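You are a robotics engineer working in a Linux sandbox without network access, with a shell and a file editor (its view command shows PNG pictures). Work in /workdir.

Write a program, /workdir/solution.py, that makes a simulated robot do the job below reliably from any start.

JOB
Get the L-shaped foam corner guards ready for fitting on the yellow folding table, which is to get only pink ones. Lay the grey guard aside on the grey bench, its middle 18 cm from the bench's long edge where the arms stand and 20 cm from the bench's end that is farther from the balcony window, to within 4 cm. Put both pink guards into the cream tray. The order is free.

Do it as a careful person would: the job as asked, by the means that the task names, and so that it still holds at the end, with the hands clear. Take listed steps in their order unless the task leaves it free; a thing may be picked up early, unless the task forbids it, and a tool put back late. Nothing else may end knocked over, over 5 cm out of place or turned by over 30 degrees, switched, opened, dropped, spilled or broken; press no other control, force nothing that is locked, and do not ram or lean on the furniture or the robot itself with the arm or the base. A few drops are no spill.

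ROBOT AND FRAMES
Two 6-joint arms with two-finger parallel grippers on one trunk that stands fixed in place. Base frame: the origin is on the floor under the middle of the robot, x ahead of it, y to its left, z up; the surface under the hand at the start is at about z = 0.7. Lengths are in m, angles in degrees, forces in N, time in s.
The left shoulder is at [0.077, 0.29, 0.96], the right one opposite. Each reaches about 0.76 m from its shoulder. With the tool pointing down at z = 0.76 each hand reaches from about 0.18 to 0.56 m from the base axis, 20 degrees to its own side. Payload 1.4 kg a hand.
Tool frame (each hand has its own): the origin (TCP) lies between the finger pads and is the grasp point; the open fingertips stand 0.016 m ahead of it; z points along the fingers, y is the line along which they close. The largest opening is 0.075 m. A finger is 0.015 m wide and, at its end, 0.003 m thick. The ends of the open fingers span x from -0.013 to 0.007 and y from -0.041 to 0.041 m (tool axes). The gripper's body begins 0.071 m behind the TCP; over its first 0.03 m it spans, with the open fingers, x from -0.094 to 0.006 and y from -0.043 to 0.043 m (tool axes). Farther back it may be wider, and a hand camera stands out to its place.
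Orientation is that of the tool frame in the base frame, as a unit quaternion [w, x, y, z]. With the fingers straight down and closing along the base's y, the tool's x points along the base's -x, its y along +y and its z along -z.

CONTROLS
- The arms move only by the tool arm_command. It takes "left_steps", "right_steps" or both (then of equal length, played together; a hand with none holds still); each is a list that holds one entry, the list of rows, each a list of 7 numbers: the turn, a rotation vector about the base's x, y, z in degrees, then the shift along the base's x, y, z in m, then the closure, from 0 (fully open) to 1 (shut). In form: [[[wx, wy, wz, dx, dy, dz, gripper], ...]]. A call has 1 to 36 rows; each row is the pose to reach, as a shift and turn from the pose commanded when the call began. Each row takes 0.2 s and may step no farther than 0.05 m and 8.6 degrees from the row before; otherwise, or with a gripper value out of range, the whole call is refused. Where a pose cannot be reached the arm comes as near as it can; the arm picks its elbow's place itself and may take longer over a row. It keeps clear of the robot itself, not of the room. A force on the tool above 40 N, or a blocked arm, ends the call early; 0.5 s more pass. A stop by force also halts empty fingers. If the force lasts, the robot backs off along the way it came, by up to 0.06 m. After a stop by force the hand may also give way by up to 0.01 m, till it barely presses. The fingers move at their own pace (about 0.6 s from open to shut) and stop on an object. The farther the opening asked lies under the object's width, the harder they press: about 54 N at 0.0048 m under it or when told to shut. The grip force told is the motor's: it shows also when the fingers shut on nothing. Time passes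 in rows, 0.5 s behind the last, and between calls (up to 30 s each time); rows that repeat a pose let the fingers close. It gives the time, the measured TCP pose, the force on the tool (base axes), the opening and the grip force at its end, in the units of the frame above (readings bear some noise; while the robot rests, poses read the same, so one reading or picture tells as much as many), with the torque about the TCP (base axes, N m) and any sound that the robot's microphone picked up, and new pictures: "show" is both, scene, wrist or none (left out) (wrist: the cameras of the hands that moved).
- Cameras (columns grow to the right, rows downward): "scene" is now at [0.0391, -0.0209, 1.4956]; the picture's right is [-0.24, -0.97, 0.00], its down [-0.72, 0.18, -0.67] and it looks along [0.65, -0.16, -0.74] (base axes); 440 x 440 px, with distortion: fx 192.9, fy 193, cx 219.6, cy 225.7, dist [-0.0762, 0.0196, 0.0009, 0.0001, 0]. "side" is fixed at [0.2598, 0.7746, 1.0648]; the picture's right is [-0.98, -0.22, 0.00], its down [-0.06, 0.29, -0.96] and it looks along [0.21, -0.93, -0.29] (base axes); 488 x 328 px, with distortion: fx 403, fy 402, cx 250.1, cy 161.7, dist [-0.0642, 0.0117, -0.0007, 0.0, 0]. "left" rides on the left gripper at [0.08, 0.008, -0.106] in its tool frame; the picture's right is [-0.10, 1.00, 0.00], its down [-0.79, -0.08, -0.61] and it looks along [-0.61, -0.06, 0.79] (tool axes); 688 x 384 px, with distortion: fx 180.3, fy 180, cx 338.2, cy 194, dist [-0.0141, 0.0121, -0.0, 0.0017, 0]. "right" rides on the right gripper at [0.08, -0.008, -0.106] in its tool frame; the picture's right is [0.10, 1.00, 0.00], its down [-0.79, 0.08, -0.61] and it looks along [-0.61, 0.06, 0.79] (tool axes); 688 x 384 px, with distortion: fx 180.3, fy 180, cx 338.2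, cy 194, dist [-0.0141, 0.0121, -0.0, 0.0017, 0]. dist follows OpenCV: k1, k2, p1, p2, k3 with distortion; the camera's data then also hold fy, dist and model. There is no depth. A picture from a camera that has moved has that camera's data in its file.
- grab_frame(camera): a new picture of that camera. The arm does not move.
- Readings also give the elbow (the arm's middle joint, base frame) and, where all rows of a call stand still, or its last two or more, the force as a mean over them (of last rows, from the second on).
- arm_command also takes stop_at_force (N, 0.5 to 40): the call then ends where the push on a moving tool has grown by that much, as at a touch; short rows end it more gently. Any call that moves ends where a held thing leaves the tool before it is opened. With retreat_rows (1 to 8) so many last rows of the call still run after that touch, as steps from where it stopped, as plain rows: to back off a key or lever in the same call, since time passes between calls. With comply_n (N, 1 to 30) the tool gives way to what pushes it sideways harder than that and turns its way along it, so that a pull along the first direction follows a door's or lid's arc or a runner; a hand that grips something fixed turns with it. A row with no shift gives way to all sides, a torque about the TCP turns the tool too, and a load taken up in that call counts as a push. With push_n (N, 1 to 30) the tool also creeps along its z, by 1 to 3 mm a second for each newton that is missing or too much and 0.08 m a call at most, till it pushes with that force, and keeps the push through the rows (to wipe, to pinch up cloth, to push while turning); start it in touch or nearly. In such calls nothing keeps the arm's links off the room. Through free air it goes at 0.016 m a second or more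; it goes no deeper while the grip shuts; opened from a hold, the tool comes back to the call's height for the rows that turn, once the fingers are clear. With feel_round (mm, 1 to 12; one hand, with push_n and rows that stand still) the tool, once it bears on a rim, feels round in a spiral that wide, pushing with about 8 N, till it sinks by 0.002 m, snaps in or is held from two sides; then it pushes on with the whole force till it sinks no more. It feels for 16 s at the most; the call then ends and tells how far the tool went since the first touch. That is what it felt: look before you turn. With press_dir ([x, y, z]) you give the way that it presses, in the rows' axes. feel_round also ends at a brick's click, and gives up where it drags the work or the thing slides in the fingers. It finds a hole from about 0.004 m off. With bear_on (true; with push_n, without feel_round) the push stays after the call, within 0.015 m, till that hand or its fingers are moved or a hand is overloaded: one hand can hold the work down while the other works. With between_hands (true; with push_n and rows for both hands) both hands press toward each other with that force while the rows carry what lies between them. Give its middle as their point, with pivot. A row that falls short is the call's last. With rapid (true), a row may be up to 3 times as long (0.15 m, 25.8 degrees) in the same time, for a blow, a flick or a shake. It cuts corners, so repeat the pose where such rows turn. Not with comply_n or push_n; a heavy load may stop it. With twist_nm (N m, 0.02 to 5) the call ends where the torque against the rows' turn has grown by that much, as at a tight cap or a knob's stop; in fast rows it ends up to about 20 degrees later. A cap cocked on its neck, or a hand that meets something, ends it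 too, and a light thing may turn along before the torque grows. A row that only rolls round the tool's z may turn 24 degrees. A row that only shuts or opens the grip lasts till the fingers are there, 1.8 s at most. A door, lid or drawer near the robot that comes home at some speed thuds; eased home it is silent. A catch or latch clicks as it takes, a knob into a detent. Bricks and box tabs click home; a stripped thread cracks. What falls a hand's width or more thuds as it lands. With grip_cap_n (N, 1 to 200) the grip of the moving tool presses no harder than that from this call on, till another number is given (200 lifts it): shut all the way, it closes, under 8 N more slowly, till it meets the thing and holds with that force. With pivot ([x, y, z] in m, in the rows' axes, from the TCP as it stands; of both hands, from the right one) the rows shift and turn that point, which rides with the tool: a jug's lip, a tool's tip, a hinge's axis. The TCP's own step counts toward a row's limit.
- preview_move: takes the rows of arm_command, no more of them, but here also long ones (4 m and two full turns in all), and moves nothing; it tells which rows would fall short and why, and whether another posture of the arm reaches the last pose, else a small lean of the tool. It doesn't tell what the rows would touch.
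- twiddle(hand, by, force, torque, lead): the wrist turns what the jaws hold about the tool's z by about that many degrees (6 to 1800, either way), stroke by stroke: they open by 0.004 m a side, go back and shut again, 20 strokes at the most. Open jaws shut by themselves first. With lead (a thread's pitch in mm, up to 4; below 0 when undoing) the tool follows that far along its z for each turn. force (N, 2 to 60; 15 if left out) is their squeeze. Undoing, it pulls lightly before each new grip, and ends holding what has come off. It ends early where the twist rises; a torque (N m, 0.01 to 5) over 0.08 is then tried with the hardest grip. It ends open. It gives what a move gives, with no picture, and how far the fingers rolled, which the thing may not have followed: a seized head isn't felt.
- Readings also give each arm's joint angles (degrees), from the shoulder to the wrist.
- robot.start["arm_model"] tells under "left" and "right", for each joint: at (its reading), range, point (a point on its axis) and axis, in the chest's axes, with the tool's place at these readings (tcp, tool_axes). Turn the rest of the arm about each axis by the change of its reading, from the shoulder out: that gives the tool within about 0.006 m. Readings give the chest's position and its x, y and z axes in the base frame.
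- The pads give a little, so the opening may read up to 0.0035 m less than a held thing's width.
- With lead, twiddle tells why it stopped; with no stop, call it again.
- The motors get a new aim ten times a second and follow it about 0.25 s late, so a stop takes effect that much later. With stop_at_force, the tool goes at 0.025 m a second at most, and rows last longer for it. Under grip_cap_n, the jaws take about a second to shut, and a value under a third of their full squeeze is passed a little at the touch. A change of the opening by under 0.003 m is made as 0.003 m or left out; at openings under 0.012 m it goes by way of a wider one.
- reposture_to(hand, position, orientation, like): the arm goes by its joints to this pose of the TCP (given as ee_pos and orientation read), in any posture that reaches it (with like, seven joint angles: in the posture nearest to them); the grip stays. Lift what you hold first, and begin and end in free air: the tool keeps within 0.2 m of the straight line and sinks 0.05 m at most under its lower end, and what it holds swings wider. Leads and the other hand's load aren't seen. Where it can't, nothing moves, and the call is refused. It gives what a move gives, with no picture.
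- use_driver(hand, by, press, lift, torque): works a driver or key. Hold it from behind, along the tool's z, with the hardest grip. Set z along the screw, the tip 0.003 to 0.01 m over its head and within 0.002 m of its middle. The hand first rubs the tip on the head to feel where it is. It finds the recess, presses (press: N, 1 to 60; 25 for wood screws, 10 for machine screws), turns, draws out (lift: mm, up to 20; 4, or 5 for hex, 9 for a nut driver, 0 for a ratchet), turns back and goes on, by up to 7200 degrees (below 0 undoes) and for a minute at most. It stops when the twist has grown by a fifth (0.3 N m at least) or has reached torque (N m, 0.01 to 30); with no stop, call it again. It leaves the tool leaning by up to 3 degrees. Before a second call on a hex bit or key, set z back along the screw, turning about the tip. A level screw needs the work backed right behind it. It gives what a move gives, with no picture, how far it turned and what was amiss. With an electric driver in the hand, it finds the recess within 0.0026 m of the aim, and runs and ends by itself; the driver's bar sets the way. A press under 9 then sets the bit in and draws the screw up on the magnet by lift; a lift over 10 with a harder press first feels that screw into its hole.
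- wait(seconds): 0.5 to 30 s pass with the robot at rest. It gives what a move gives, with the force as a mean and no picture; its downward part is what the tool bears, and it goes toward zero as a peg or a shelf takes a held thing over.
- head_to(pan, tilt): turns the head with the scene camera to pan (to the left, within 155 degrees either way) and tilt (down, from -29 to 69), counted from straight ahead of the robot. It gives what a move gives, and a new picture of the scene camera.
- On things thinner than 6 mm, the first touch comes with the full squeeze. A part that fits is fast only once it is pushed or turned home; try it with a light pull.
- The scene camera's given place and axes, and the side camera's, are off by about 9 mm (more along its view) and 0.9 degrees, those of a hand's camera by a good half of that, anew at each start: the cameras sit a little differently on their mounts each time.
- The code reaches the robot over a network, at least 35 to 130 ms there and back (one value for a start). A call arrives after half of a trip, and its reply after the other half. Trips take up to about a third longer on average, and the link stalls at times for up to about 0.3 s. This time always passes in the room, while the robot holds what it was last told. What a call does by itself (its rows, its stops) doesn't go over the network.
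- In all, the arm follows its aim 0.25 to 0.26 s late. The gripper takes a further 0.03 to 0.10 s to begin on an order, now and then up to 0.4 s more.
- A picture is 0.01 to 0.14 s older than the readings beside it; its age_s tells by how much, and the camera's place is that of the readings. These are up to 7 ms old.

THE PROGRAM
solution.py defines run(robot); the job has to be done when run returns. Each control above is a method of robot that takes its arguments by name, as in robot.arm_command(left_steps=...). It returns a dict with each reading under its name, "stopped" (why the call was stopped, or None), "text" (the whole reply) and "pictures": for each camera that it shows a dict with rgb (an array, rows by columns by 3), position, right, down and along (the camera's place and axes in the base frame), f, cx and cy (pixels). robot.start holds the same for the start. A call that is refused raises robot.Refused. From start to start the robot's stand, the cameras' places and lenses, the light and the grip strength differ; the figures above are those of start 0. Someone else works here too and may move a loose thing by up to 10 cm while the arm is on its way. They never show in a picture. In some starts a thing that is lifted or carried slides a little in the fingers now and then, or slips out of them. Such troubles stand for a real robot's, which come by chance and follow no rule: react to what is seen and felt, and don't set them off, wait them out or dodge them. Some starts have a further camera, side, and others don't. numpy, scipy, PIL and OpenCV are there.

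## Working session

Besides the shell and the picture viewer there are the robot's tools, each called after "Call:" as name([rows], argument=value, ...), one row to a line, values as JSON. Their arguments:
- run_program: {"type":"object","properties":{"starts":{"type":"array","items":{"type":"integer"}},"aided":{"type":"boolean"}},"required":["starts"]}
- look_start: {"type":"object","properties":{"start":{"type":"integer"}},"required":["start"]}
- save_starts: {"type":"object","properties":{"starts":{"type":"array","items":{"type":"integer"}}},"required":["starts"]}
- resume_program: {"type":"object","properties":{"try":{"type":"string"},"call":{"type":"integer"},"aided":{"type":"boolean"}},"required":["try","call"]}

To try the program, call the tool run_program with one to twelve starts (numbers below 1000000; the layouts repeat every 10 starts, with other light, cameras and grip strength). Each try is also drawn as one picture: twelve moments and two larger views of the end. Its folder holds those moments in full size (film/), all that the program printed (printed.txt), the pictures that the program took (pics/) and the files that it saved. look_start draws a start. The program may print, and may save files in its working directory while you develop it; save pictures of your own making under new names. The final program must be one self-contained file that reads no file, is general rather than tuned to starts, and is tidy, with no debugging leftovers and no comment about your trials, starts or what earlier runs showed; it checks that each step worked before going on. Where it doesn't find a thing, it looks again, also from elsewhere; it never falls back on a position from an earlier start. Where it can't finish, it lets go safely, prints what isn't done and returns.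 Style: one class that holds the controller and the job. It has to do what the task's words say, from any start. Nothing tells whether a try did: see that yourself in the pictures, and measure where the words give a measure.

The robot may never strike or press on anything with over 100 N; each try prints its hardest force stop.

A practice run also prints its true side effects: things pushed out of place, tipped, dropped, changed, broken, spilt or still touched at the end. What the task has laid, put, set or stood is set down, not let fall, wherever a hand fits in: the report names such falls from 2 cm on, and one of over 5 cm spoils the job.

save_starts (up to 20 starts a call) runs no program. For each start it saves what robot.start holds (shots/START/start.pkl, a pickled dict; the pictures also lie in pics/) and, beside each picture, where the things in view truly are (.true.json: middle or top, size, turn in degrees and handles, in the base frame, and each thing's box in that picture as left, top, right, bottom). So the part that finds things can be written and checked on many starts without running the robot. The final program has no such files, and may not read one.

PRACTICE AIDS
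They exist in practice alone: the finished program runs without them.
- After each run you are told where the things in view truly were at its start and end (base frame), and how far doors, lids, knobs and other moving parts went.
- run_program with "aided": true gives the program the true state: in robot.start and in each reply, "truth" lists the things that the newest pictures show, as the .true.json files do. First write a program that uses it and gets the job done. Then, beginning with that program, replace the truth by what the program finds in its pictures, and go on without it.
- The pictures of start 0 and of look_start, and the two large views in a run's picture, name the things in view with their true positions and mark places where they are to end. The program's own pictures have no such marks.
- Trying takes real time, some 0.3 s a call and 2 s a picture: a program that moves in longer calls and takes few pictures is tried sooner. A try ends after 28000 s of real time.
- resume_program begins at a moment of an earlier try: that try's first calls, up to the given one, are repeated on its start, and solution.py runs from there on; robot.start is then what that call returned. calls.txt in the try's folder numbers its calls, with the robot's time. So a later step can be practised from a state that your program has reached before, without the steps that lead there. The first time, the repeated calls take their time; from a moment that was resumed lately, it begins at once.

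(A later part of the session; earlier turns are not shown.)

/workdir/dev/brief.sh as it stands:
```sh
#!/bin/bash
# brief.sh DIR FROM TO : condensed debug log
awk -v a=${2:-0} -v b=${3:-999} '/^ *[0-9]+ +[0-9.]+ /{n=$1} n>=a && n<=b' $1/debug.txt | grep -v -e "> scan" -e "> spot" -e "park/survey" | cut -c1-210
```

Call:
run_program(starts=[31410,27181,16182,14143,57724,66025,73206,22367,86028,91599,40003,50006], aided=false)

```text
start 31410: the program ran to its end; ended at 190 s after 77 calls; force stops 0; side effects: none; picture: runs/027_start31410/film.png
truly, at the start (base frame, m): spare corner guard middle [0.512, -0.08, 0.719], turned -90.0 degrees; grey bench top [0.465, 0.105, 0.7], turned -90.0 degrees; corner guard middle [0.492, 0.12, 0.717], turned -90.0 degrees; guard tray middle [0.49, -0.08, 0.717], turned -90.0 degrees; corner guard middle [0.512, 0.28, 0.717], turned -90.0 degrees
truly, at the end (base frame, m): spare corner guard middle [0.502, -0.301, 0.717], turned -91.0 degrees; grey bench top [0.465, 0.105, 0.7], turned -90.0 degrees; corner guard middle [0.454, -0.029, 0.719], turned -49.0 degrees; guard tray middle [0.489, -0.081, 0.717], turned -90.0 degrees; corner guard middle [0.455, -0.11, 0.719], turned -145.0 degrees
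truly, parts that move: spray bottle trigger turns from 0 (shut) to 20 (open) degrees: -0 at the start, -0 to -0 on the way, -0 at the end; inner table legs turns from 0 (shut) to 60 (open) degrees: -0 at the start, -0 to -0 on the way, -0 at the end; outer table legs turns from 0 (shut) to 120 (open) degrees: -0 at the start, -0 to -0 on the way, -0 at the end
Done: the grey guard lies aside and both pink guards are in the tray.

start 27181: the program ran to its end; ended at 176 s after 72 calls; force stops 0; side effects: none; picture: runs/027_start27181/film.png
truly, at the start (base frame, m): spare corner guard middle [0.562, -0.08, 0.719], turned -90.0 degrees; grey bench top [0.515, 0.105, 0.7], turned -90.0 degrees; corner guard middle [0.542, 0.12, 0.717], turned -90.0 degrees; guard tray middle [0.54, -0.08, 0.717], turned -90.0 degrees; corner guard middle [0.562, 0.28, 0.717], turned -90.0 degrees
truly, at the end (base frame, m): spare corner guard middle [0.541, -0.299, 0.717], turned -86.0 degrees; grey bench top [0.515, 0.105, 0.7], turned -90.0 degrees; corner guard middle [0.565, -0.036, 0.719], turned -165.0 degrees; guard tray middle [0.542, -0.069, 0.717], turned -89.0 degrees; corner guard middle [0.516, -0.11, 0.719], turned -38.0 degrees
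Done: the grey guard lies aside and both pink guards are in the tray.

start 16182: the program ran to its end; ended at 116 s after 46 calls; force stops 0; side effects: none; picture: runs/027_start16182/film.png
truly, at the start (base frame, m): spare corner guard middle [0.512, -0.13, 0.719], turned -90.0 degrees; grey bench top [0.465, 0.055, 0.7], turned -90.0 degrees; corner guard middle [0.492, 0.07, 0.717], turned -90.0 degrees; guard tray middle [0.49, -0.13, 0.717], turned -90.0 degrees; corner guard middle [0.512, 0.23, 0.717], turned -90.0 degrees
truly, at the end (base frame, m): spare corner guard middle [0.506, -0.358, 0.717], turned -87.0 degrees; grey bench top [0.465, 0.055, 0.7], turned -90.0 degrees; corner guard middle [0.518, -0.184, 0.719], turned -38.0 degrees; guard tray middle [0.49, -0.13, 0.717], turned -90.0 degrees; corner guard middle [0.463, -0.093, 0.719], turned -124.0 degrees
truly, parts that move: spray bottle trigger turns from 0 (shut) to 20 (open) degrees: -0 at the start, -0 to -0 on the way, -0 at the end
Done: the grey guard lies aside and both pink guards are in the tray.

start 14143: the program ran to its end; ended at 141 s after 60 calls; force stops 0; side effects: spare corner guard was let fall 5 cm into its place; picture: runs/027_start14143/film.png
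truly, at the start (base frame, m): spare corner guard middle [0.512, -0.08, 0.719], turned -90.0 degrees; grey bench top [0.465, 0.105, 0.7], turned -90.0 degrees; corner guard middle [0.492, 0.12, 0.717], turned -90.0 degrees; guard tray middle [0.49, -0.08, 0.717], turned -90.0 degrees; corner guard middle [0.512, 0.28, 0.717], turned -90.0 degrees
truly, at the end (base frame, m): spare corner guard middle [0.487, -0.299, 0.717], turned -45.0 degrees; grey bench top [0.465, 0.105, 0.7], turned -90.0 degrees; corner guard middle [0.451, -0.039, 0.719], turned -45.0 degrees; guard tray middle [0.49, -0.081, 0.717], turned -90.0 degrees; corner guard middle [0.455, -0.114, 0.719], turned -141.0 degrees
truly, parts that move: spray bottle trigger turns from 0 (shut) to 20 (open) degrees: -0 at the start, -0 to -0 on the way, -0 at the end
Done: the grey guard lies aside and both pink guards are in the tray.

start 57724: the program ran to its end; ended at 144 s after 59 calls; force stops 0; side effects: none; picture: runs/027_start57724/film.png
truly, at the start (base frame, m): spare corner guard middle [0.562, -0.08, 0.719], turned -90.0 degrees; grey bench top [0.515, 0.105, 0.7], turned -90.0 degrees; corner guard middle [0.542, 0.12, 0.717], turned -90.0 degrees; guard tray middle [0.54, -0.08, 0.717], turned -90.0 degrees; corner guard middle [0.562, 0.28, 0.717], turned -90.0 degrees
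truly, at the end (base frame, m): spare corner guard middle [0.552, -0.299, 0.717], turned -87.0 degrees; grey bench top [0.515, 0.105, 0.7], turned -90.0 degrees; corner guard middle [0.496, -0.044, 0.719], turned -122.0 degrees; guard tray middle [0.539, -0.081, 0.717], turned -90.0 degrees; corner guard middle [0.557, -0.119, 0.719], turned -53.0 degrees
truly, parts that move: spray bottle trigger turns from 0 (shut) to 20 (open) degrees: -0 at the start, -0 to -0 on the way, -0 at the end
Done: the grey guard lies aside and both pink guards are in the tray.

start 66025: the program ran to its end; ended at 143 s after 61 calls; force stops 0; side effects: none; picture: runs/027_start66025/film.png
truly, at the start (base frame, m): spare corner guard middle [0.512, -0.13, 0.719], turned -90.0 degrees; grey bench top [0.465, 0.055, 0.7], turned -90.0 degrees; corner guard middle [0.492, 0.07, 0.717], turned -90.0 degrees; guard tray middle [0.49, -0.13, 0.717], turned -90.0 degrees; corner guard middle [0.512, 0.23, 0.717], turned -90.0 degrees
truly, at the end (base frame, m): spare corner guard middle [0.503, -0.333, 0.717], turned -84.0 degrees; grey bench top [0.465, 0.055, 0.7], turned -90.0 degrees; corner guard middle [0.464, -0.082, 0.719], turned -139.0 degrees; guard tray middle [0.49, -0.13, 0.717], turned -90.0 degrees; corner guard middle [0.523, -0.151, 0.719], turned -90.0 degrees
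truly, parts that move: inner table legs turns from 0 (shut) to 60 (open) degrees: -0 at the start, -0 to -0 on the way, -0 at the end
Done: the grey guard lies aside and both pink guards are in the tray.

start 73206: the program ran to its end; ended at 141 s after 59 calls; force stops 0; side effects: none; picture: runs/027_start73206/film.png
truly, at the start (base frame, m): spare corner guard middle [0.512, -0.08, 0.719], turned -90.0 degrees; grey bench top [0.465, 0.105, 0.7], turned -90.0 degrees; corner guard middle [0.492, 0.12, 0.717], turned -90.0 degrees; guard tray middle [0.49, -0.08, 0.717], turned -90.0 degrees; corner guard middle [0.512, 0.28, 0.717], turned -90.0 degrees
truly, at the end (base frame, m): spare corner guard middle [0.499, -0.287, 0.717], turned -88.0 degrees; grey bench top [0.465, 0.105, 0.7], turned -90.0 degrees; corner guard middle [0.452, -0.036, 0.719], turned -41.0 degrees; guard tray middle [0.49, -0.087, 0.717], turned -90.0 degrees; corner guard middle [0.506, -0.127, 0.719], turned -38.0 degrees
truly, parts that move: spray bottle trigger turns from 0 (shut) to 20 (open) degrees: -0 at the start, -0 to -0 on the way, -0 at the end; inner table legs turns from 0 (shut) to 60 (open) degrees: -0 at the start, -0 to -0 on the way, -0 at the end
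Done: the grey guard lies aside and both pink guards are in the tray.

start 22367: the program ran to its end; ended at 146 s after 60 calls; force stops 0; side effects: none; picture: runs/027_start22367/film.png
truly, at the start (base frame, m): spare corner guard middle [0.562, -0.08, 0.719], turned -90.0 degrees; grey bench top [0.515, 0.105, 0.7], turned -90.0 degrees; corner guard middle [0.542, 0.12, 0.717], turned -90.0 degrees; guard tray middle [0.54, -0.08, 0.717], turned -90.0 degrees; corner guard middle [0.562, 0.28, 0.717], turned -90.0 degrees
truly, at the end (base frame, m): spare corner guard middle [0.55, -0.291, 0.717], turned -89.0 degrees; grey bench top [0.515, 0.105, 0.7], turned -90.0 degrees; corner guard middle [0.497, -0.046, 0.719], turned -118.0 degrees; guard tray middle [0.541, -0.08, 0.717], turned -90.0 degrees; corner guard middle [0.571, -0.103, 0.719], turned -76.0 degrees
Done: the grey guard lies aside and both pink guards are in the tray.

start 86028: the program ran to its end; ended at 142 s after 60 calls; force stops 0; side effects: none; picture: runs/027_start86028/film.png
truly, at the start (base frame, m): spare corner guard middle [0.512, -0.13, 0.719], turned -90.0 degrees; grey bench top [0.465, 0.055, 0.7], turned -90.0 degrees; corner guard middle [0.492, 0.07, 0.717], turned -90.0 degrees; guard tray middle [0.49, -0.13, 0.717], turned -90.0 degrees; corner guard middle [0.512, 0.23, 0.717], turned -90.0 degrees
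truly, at the end (base frame, m): spare corner guard middle [0.511, -0.337, 0.717], turned -85.0 degrees; grey bench top [0.465, 0.055, 0.7], turned -90.0 degrees; corner guard middle [0.458, -0.092, 0.719], turned -105.0 degrees; guard tray middle [0.49, -0.13, 0.717], turned -90.0 degrees; corner guard middle [0.521, -0.156, 0.719], turned -89.0 degrees
Done: the grey guard lies aside and both pink guards are in the tray.

start 91599: the program ran to its end; ended at 147 s after 61 calls; force stops 0; side effects: none; picture: runs/027_start91599/film.png
truly, at the start (base frame, m): spare corner guard middle [0.512, -0.13, 0.719], turned -90.0 degrees; grey bench top [0.465, 0.055, 0.7], turned -90.0 degrees; corner guard middle [0.492, 0.07, 0.717], turned -90.0 degrees; guard tray middle [0.49, -0.13, 0.717], turned -90.0 degrees; corner guard middle [0.512, 0.23, 0.717], turned -90.0 degrees
truly, at the end (base frame, m): spare corner guard middle [0.5, -0.336, 0.717], turned -77.0 degrees; grey bench top [0.465, 0.055, 0.7], turned -90.0 degrees; corner guard middle [0.462, -0.082, 0.719], turned -137.0 degrees; guard tray middle [0.489, -0.132, 0.717], turned -90.0 degrees; corner guard middle [0.477, -0.191, 0.719], turned -2.0 degrees
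truly, parts that move: inner table legs turns from 0 (shut) to 60 (open) degrees: -0 at the start, -0 to -0 on the way, -0 at the end
Done: the grey guard lies aside and both pink guards are in the tray.

start 40003: the program ran to its end; ended at 115 s after 46 calls; force stops 0; side effects: none; picture: runs/027_start40003/film.png
truly, at the start (base frame, m): spare corner guard middle [0.512, -0.08, 0.719], turned -90.0 degrees; grey bench top [0.465, 0.105, 0.7], turned -90.0 degrees; corner guard middle [0.492, 0.12, 0.717], turned -90.0 degrees; guard tray middle [0.49, -0.08, 0.717], turned -90.0 degrees; corner guard middle [0.512, 0.28, 0.717], turned -90.0 degrees
truly, at the end (base frame, m): spare corner guard middle [0.496, -0.292, 0.717], turned -87.0 degrees; grey bench top [0.465, 0.105, 0.7], turned -90.0 degrees; corner guard middle [0.453, -0.042, 0.719], turned -45.0 degrees; guard tray middle [0.49, -0.08, 0.717], turned -90.0 degrees; corner guard middle [0.456, -0.112, 0.719], turned -139.0 degrees
truly, parts that move: spray bottle trigger turns from 0 (shut) to 20 (open) degrees: -0 at the start, -0 to -0 on the way, -0 at the end
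Done: the grey guard lies aside and both pink guards are in the tray.

start 50006: the program ran to its end; ended at 116 s after 48 calls; force stops 0; side effects: none; picture: runs/027_start50006/film.png
truly, at the start (base frame, m): spare corner guard middle [0.512, -0.08, 0.719], turned -90.0 degrees; grey bench top [0.465, 0.105, 0.7], turned -90.0 degrees; corner guard middle [0.492, 0.12, 0.717], turned -90.0 degrees; guard tray middle [0.49, -0.08, 0.717], turned -90.0 degrees; corner guard middle [0.512, 0.28, 0.717], turned -90.0 degrees
truly, at the end (base frame, m): spare corner guard middle [0.495, -0.295, 0.717], turned -85.0 degrees; grey bench top [0.465, 0.105, 0.7], turned -90.0 degrees; corner guard middle [0.453, -0.038, 0.719], turned -43.0 degrees; guard tray middle [0.49, -0.09, 0.717], turned -89.0 degrees; corner guard middle [0.452, -0.106, 0.719], turned -123.0 degrees
Done: the grey guard lies aside and both pink guards are in the tray.
```

```bash
cd /workdir && cat > dev/heads.py <<'E'
import sys, glob
from PIL import Image, ImageDraw
rows = []
for d in sys.argv[1:]:
    fs = sorted(glob.glob(f'runs/{d}/pics/*_scene.png'))[1:]
    row = []
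    for f in fs:
        im = Image.open(f).convert('RGB'); w, h = im.size
        c = im.crop((int(w*.25), int(h*.42), int(w*.75), int(h*.68))).resize((320, 166), Image.LANCZOS)
        ImageDraw.Draw(c).text((4, 4), f'{d[9:]} {f.split("/")[-1][:3]}', fill='yellow'); row.append(c)
    rows += [row[i:i + 4] for i in range(0, len(row), 4)]
W = Image.new('RGB', (1280, 166 * len(rows)))
for j, r in enumerate(rows):
    for i, c in enumerate(r): W.paste(c, (320 * i, 166 * j))
W.save('/tmp/a.png')
E
python3 dev/heads.py 027_start14143 027_start31410 027_start27181; for s in 14143 31410 27181; do ls runs/027_start$s/pics/*.png | xargs -n1 basename | tr '\n' ' '; echo; done; awk '{printf "%s:%s%s ", $1, $2, ($4=="head_to"?"H":"")}' runs/027_start14143/calls.txt
```

```text
000_left.png 000_right.png 000_scene.png 000_side.png 004_scene.png 005_right.png 008_right.png 009_right.png 022_scene.png 025_right.png 026_right.png 040_scene.png 041_left.png 044_left.png 045_left.png 052_left.png 060_scene.png 063_left.png 064_left.png 070_left.png 080_scene.png 
000_left.png 000_right.png 000_scene.png 000_side.png 004_scene.png 005_right.png 008_right.png 009_right.png 024_scene.png 025_left.png 028_left.png 029_left.png 036_left.png 045_scene.png 048_left.png 049_left.png 056_left.png 066_scene.png 069_left.png 070_left.png 076_left.png 085_scene.png 087_left.png 088_left.png 093_left.png 101_scene.png 
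000_left.png 000_right.png 000_scene.png 000_side.png 004_scene.png 005_right.png 008_right.png 009_right.png 023_scene.png 024_left.png 027_left.png 028_left.png 035_left.png 040_scene.png 043_left.png 044_left.png 050_left.png 059_scene.png 062_left.png 063_left.png 077_scene.png 080_right.png 081_right.png 086_right.png 094_scene.png 
1:2.8 2:5.6 3:6.9H 4:13.3 5:15.7 6:16.9 7:19.1 8:21.0 9:22.0 10:25.9 11:27.3 12:30.5 13:32.1 14:33.1 15:37.3 16:38.3H 17:43.7 18:44.9 19:47.0 20:49.0 21:50.0 22:54.0 23:55.7 24:56.9 25:58.1 26:59.1 27:60.5 28:62.2 29:65.0 30:66.1H 31:74.1 32:76.4 33:77.6 34:79.7 35:81.7 36:82.7 37:86.6 38:88.0 39:90.2 40:92.9 41:94.5 42:95.9 43:97.7 44:101.6 45:102.7H 46:109.8 47:111.0 48:113.1 49:115.0 50:116.0 51:119.9 52:121.3 53:125.5 54:128.3 55:129.9 56:130.9 57:132.3 58:134.1 59:139.4 60:140.5H 
```

View /tmp/a.png

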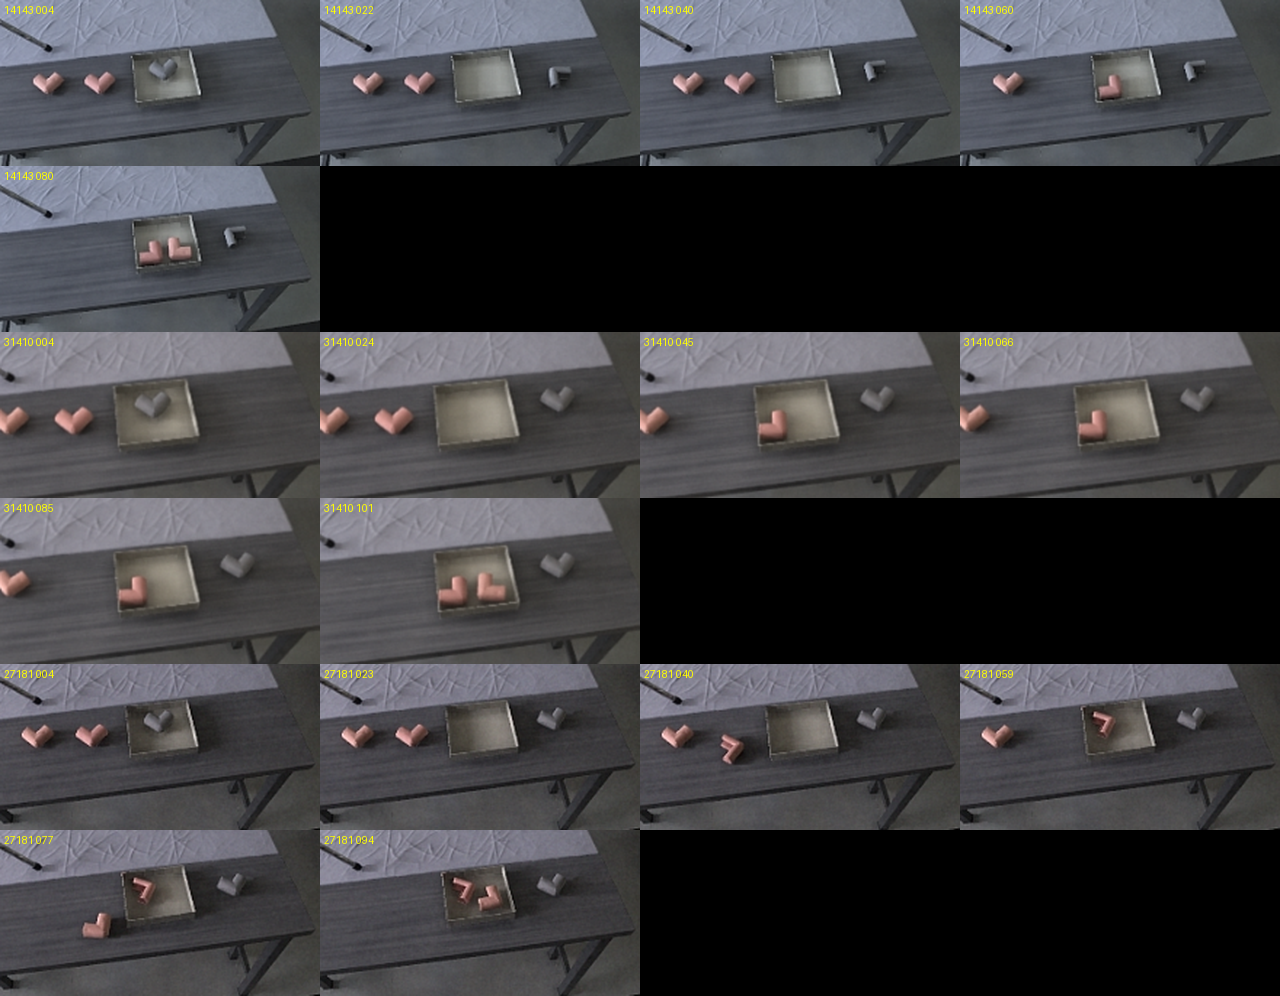

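```bash
cd /workdir && cat > solution.py <<'E'
def run(robot):
    print([robot.start.get(key) for key in ("t", "right_ee_pos", "right_force", "right_opening", "right_grip_force", "stopped")])
E
```

```text
(no output)
```

Call:
resume_program(try="027_start14143", call=12)

```text
start 14143: the program ran to its end; ended at 31 s after 0 calls; force stops 0; side effects: spare guard was dropped, not set down; spare corner guard was let fall 6 cm into its place; picture: runs/028_start14143/film.png
truly, at the start (base frame, m): spare corner guard middle [0.512, -0.08, 0.719], turned -90.0 degrees; grey bench top [0.465, 0.105, 0.7], turned -90.0 degrees; corner guard middle [0.492, 0.12, 0.717], turned -90.0 degrees; guard tray middle [0.49, -0.08, 0.717], turned -90.0 degrees; corner guard middle [0.512, 0.28, 0.717], turned -90.0 degrees
truly, at the end (base frame, m): spare corner guard middle [0.464, -0.306, 0.717], turned -53.0 degrees; grey bench top [0.465, 0.105, 0.7], turned -90.0 degrees; corner guard middle [0.492, 0.12, 0.717], turned -90.0 degrees; guard tray middle [0.49, -0.08, 0.717], turned -90.0 degrees; corner guard middle [0.512, 0.28, 0.717], turned -90.0 degrees; spray bottle middle [0.89, -0.445, 0.835], turned 80.0 degrees
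[30.5, [0.5023, -0.2753, 0.7888], [-2.1, 0.1, -0.8], 0.0027, 0.1, 'stopped in row 10 (right hand): the held thing left the tool; the commanded pose is now the measured one']
```

Call:
resume_program(try="027_start14143", call=22)

```text
start 14143: the program ran to its end; ended at 53 s after 0 calls; force stops 0; side effects: spare guard was dropped, not set down; spare corner guard was let fall 5 cm into its place; picture: runs/029_start14143/film.png
truly, at the start (base frame, m): spare corner guard middle [0.512, -0.08, 0.719], turned -90.0 degrees; grey bench top [0.465, 0.105, 0.7], turned -90.0 degrees; corner guard middle [0.492, 0.12, 0.717], turned -90.0 degrees; guard tray middle [0.49, -0.08, 0.717], turned -90.0 degrees; corner guard middle [0.512, 0.28, 0.717], turned -90.0 degrees
truly, at the end (base frame, m): spare corner guard middle [0.474, -0.101, 0.719], turned -149.0 degrees; grey bench top [0.465, 0.105, 0.7], turned -90.0 degrees; corner guard middle [0.492, 0.12, 0.717], turned -90.0 degrees; guard tray middle [0.49, -0.08, 0.717], turned -90.0 degrees; corner guard middle [0.512, 0.28, 0.717], turned -90.0 degrees
[53.0, [0.468, -0.2352, 0.7201], [-1.1, 0.2, -0.8], 0.0176, 0.0, None]
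```

Call:
resume_program(try="027_start14143", call=24)

```text
start 14143: the program ran to its end; ended at 56 s after 0 calls; force stops 0; side effects: spare guard was dropped, not set down; spare corner guard was let fall 5 cm into its place; picture: runs/030_start14143/film.png
truly, at the start (base frame, m): spare corner guard middle [0.512, -0.08, 0.719], turned -90.0 degrees; grey bench top [0.465, 0.105, 0.7], turned -90.0 degrees; corner guard middle [0.492, 0.12, 0.717], turned -90.0 degrees; guard tray middle [0.49, -0.08, 0.717], turned -90.0 degrees; corner guard middle [0.512, 0.28, 0.717], turned -90.0 degrees
truly, at the end (base frame, m): spare corner guard middle [0.474, -0.101, 0.719], turned -149.0 degrees; grey bench top [0.465, 0.105, 0.7], turned -90.0 degrees; corner guard middle [0.492, 0.12, 0.717], turned -90.0 degrees; guard tray middle [0.49, -0.08, 0.717], turned -90.0 degrees; corner guard middle [0.512, 0.28, 0.717], turned -90.0 degrees; spray bottle middle [0.89, -0.445, 0.835], turned 80.0 degrees
[55.6, [0.5012, -0.2252, 0.7612], [-4.1, -2.2, 0.6], 0.0, 16.7, None]
```

Call:
resume_program(try="027_start14143", call=26)

```text
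start 14143: the program ran to its end; ended at 58 s after 0 calls; force stops 0; side effects: spare guard was dropped, not set down; spare corner guard was let fall 5 cm into its place; picture: runs/031_start14143/film.png
truly, at the start (base frame, m): spare corner guard middle [0.512, -0.08, 0.719], turned -90.0 degrees; grey bench top [0.465, 0.105, 0.7], turned -90.0 degrees; corner guard middle [0.492, 0.12, 0.717], turned -90.0 degrees; guard tray middle [0.49, -0.08, 0.717], turned -90.0 degrees; corner guard middle [0.512, 0.28, 0.717], turned -90.0 degrees
truly, at the end (base frame, m): spare corner guard middle [0.474, -0.101, 0.719], turned -149.0 degrees; grey bench top [0.465, 0.105, 0.7], turned -90.0 degrees; corner guard middle [0.492, 0.12, 0.717], turned -90.0 degrees; guard tray middle [0.49, -0.08, 0.717], turned -90.0 degrees; corner guard middle [0.512, 0.28, 0.717], turned -90.0 degrees
[57.8, [0.5013, -0.2242, 0.7236], [0.5, -0.8, 1.1], 0.0, 16.7, None]
```

```bash
cd /workdir && cp dev/final_v7.py solution.py && md5sum solution.py
```

```text
98f7f06dc7f372ee5f38239c16f998c3  solution.py
```

```bash
cd /workdir && (cat dev/core.py dev/wrap.py; echo; echo "ROUNDS = 1") > solution.py
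```

```text
(no output)
```

Call:
resume_program(try="027_start14143", call=12)

```text
start 14143: the program ran to its end; ended at 74 s after 18 calls; force stops 0; side effects: spare guard was dropped, not set down; spare corner guard was let fall 6 cm into its place; picture: runs/032_start14143/film.png
truly, at the start (base frame, m): spare corner guard middle [0.512, -0.08, 0.719], turned -90.0 degrees; grey bench top [0.465, 0.105, 0.7], turned -90.0 degrees; corner guard middle [0.492, 0.12, 0.717], turned -90.0 degrees; guard tray middle [0.49, -0.08, 0.717], turned -90.0 degrees; corner guard middle [0.512, 0.28, 0.717], turned -90.0 degrees
truly, at the end (base frame, m): spare corner guard middle [0.521, -0.298, 0.717], turned -97.0 degrees; grey bench top [0.465, 0.105, 0.7], turned -90.0 degrees; corner guard middle [0.455, -0.039, 0.719], turned -46.0 degrees; guard tray middle [0.49, -0.08, 0.717], turned -90.0 degrees; corner guard middle [0.512, 0.28, 0.717], turned -90.0 degrees
Not done: the pink guard at [0.51 0.28] is not in its place.
```

```bash
cd /workdir && (cat dev/core.py dev/wrap.py; echo; echo "ROUNDS = 1"; echo "CARRY_LOW = CARRY") > solution.py
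```

```text
(no output)
```

Call:
resume_program(try="027_start14143", call=12)

```text
start 14143: the program ran to its end; ended at 77 s after 19 calls; force stops 0; side effects: spare guard was dropped, not set down; spare corner guard was let fall 6 cm into its place; picture: runs/033_start14143/film.png
truly, at the start (base frame, m): spare corner guard middle [0.512, -0.08, 0.719], turned -90.0 degrees; grey bench top [0.465, 0.105, 0.7], turned -90.0 degrees; corner guard middle [0.492, 0.12, 0.717], turned -90.0 degrees; guard tray middle [0.49, -0.08, 0.717], turned -90.0 degrees; corner guard middle [0.512, 0.28, 0.717], turned -90.0 degrees
truly, at the end (base frame, m): spare corner guard middle [0.521, -0.298, 0.717], turned -97.0 degrees; grey bench top [0.465, 0.105, 0.7], turned -90.0 degrees; corner guard middle [0.454, -0.031, 0.719], turned -51.0 degrees; guard tray middle [0.487, -0.082, 0.717], turned -90.0 degrees; corner guard middle [0.512, 0.28, 0.717], turned -90.0 degrees
Not done: the pink guard at [0.51 0.28] is not in its place.
```

```bash
cd /workdir && cp dev/final_v7.py solution.py; for d in $(ls -d runs/* | tail -2); do echo $d; dev/brief.sh $d | grep -e next_move -e "set_gap" -e carry -e set_down | cut -c1-110; done
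```

```text
runs/032_start14143
      > next_move (pink, [0.5041 0.1136 -1.2], (left, -1, 0, 30), [0.4599 -0.0475 44.2])
 10   57.7 set_gap/pick          left   [0.4986 0.099  0.7192] [-0.9, 1.5, 0.4] 0.0288 3.2 
 11   59.1 carry/transfer        left   [0.5007 0.0996 0.7797] [0.9, -1.1, -2.0] 0.0265 4.7 
 12   61.4 carry/transfer        left   [ 0.4755 -0.0474  0.7928] [-7.1, 8.7, 0.6] 0.0252 4.4 
 13   64.1 set_down/transfer     left   [ 0.4719 -0.0512  0.7682] [-4.5, 4.5, 1.7] 0.0252 4.0 
 14   65.5 set_down/transfer     left   [ 0.4726 -0.0527  0.7243] [-2.8, 3.8, 1.6] 0.0244 5.8 
 15   66.8 set_gap/let_go        left   [ 0.4747 -0.0549  0.7251] [-0.5, 0.4, 1.0] 0.0464 0.0 
runs/033_start14143
      > next_move (pink, [0.5041 0.1136 -1.2], (left, -1, 0, 30), [0.4599 -0.0475 44.2])
 10   58.2 set_gap/pick          left   [0.5024 0.0982 0.7232] [1.9, -1.6, -1.0] 0.0286 3.9 
 11   60.1 carry/transfer        left   [0.501  0.0994 0.7807] [1.3, -1.1, -2.4] 0.025 6.1 
 12   62.3 carry/transfer        left   [ 0.4747 -0.0476  0.7935] [-3.7, 4.1, 0.6] 0.025 4.6 
 13   65.2 set_down/transfer     left   [ 0.4732 -0.0517  0.768 ] [-5.4, 6.2, 2.0] 0.025 4.5 
 14   67.1 set_down/transfer     left   [ 0.476  -0.0558  0.7278] [3.2, -2.6, 1.8] 0.0237 5.5 
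 15   68.6 set_down/transfer     left   [ 0.4792 -0.0536  0.7284] [3.5, -2.4, 2.0] 0.0227 7.3 
 16   70.0 set_gap/let_go        left   [ 0.4762 -0.0516  0.7259] [0.1, 0.0, 1.4] 0.0456 0.0 
```

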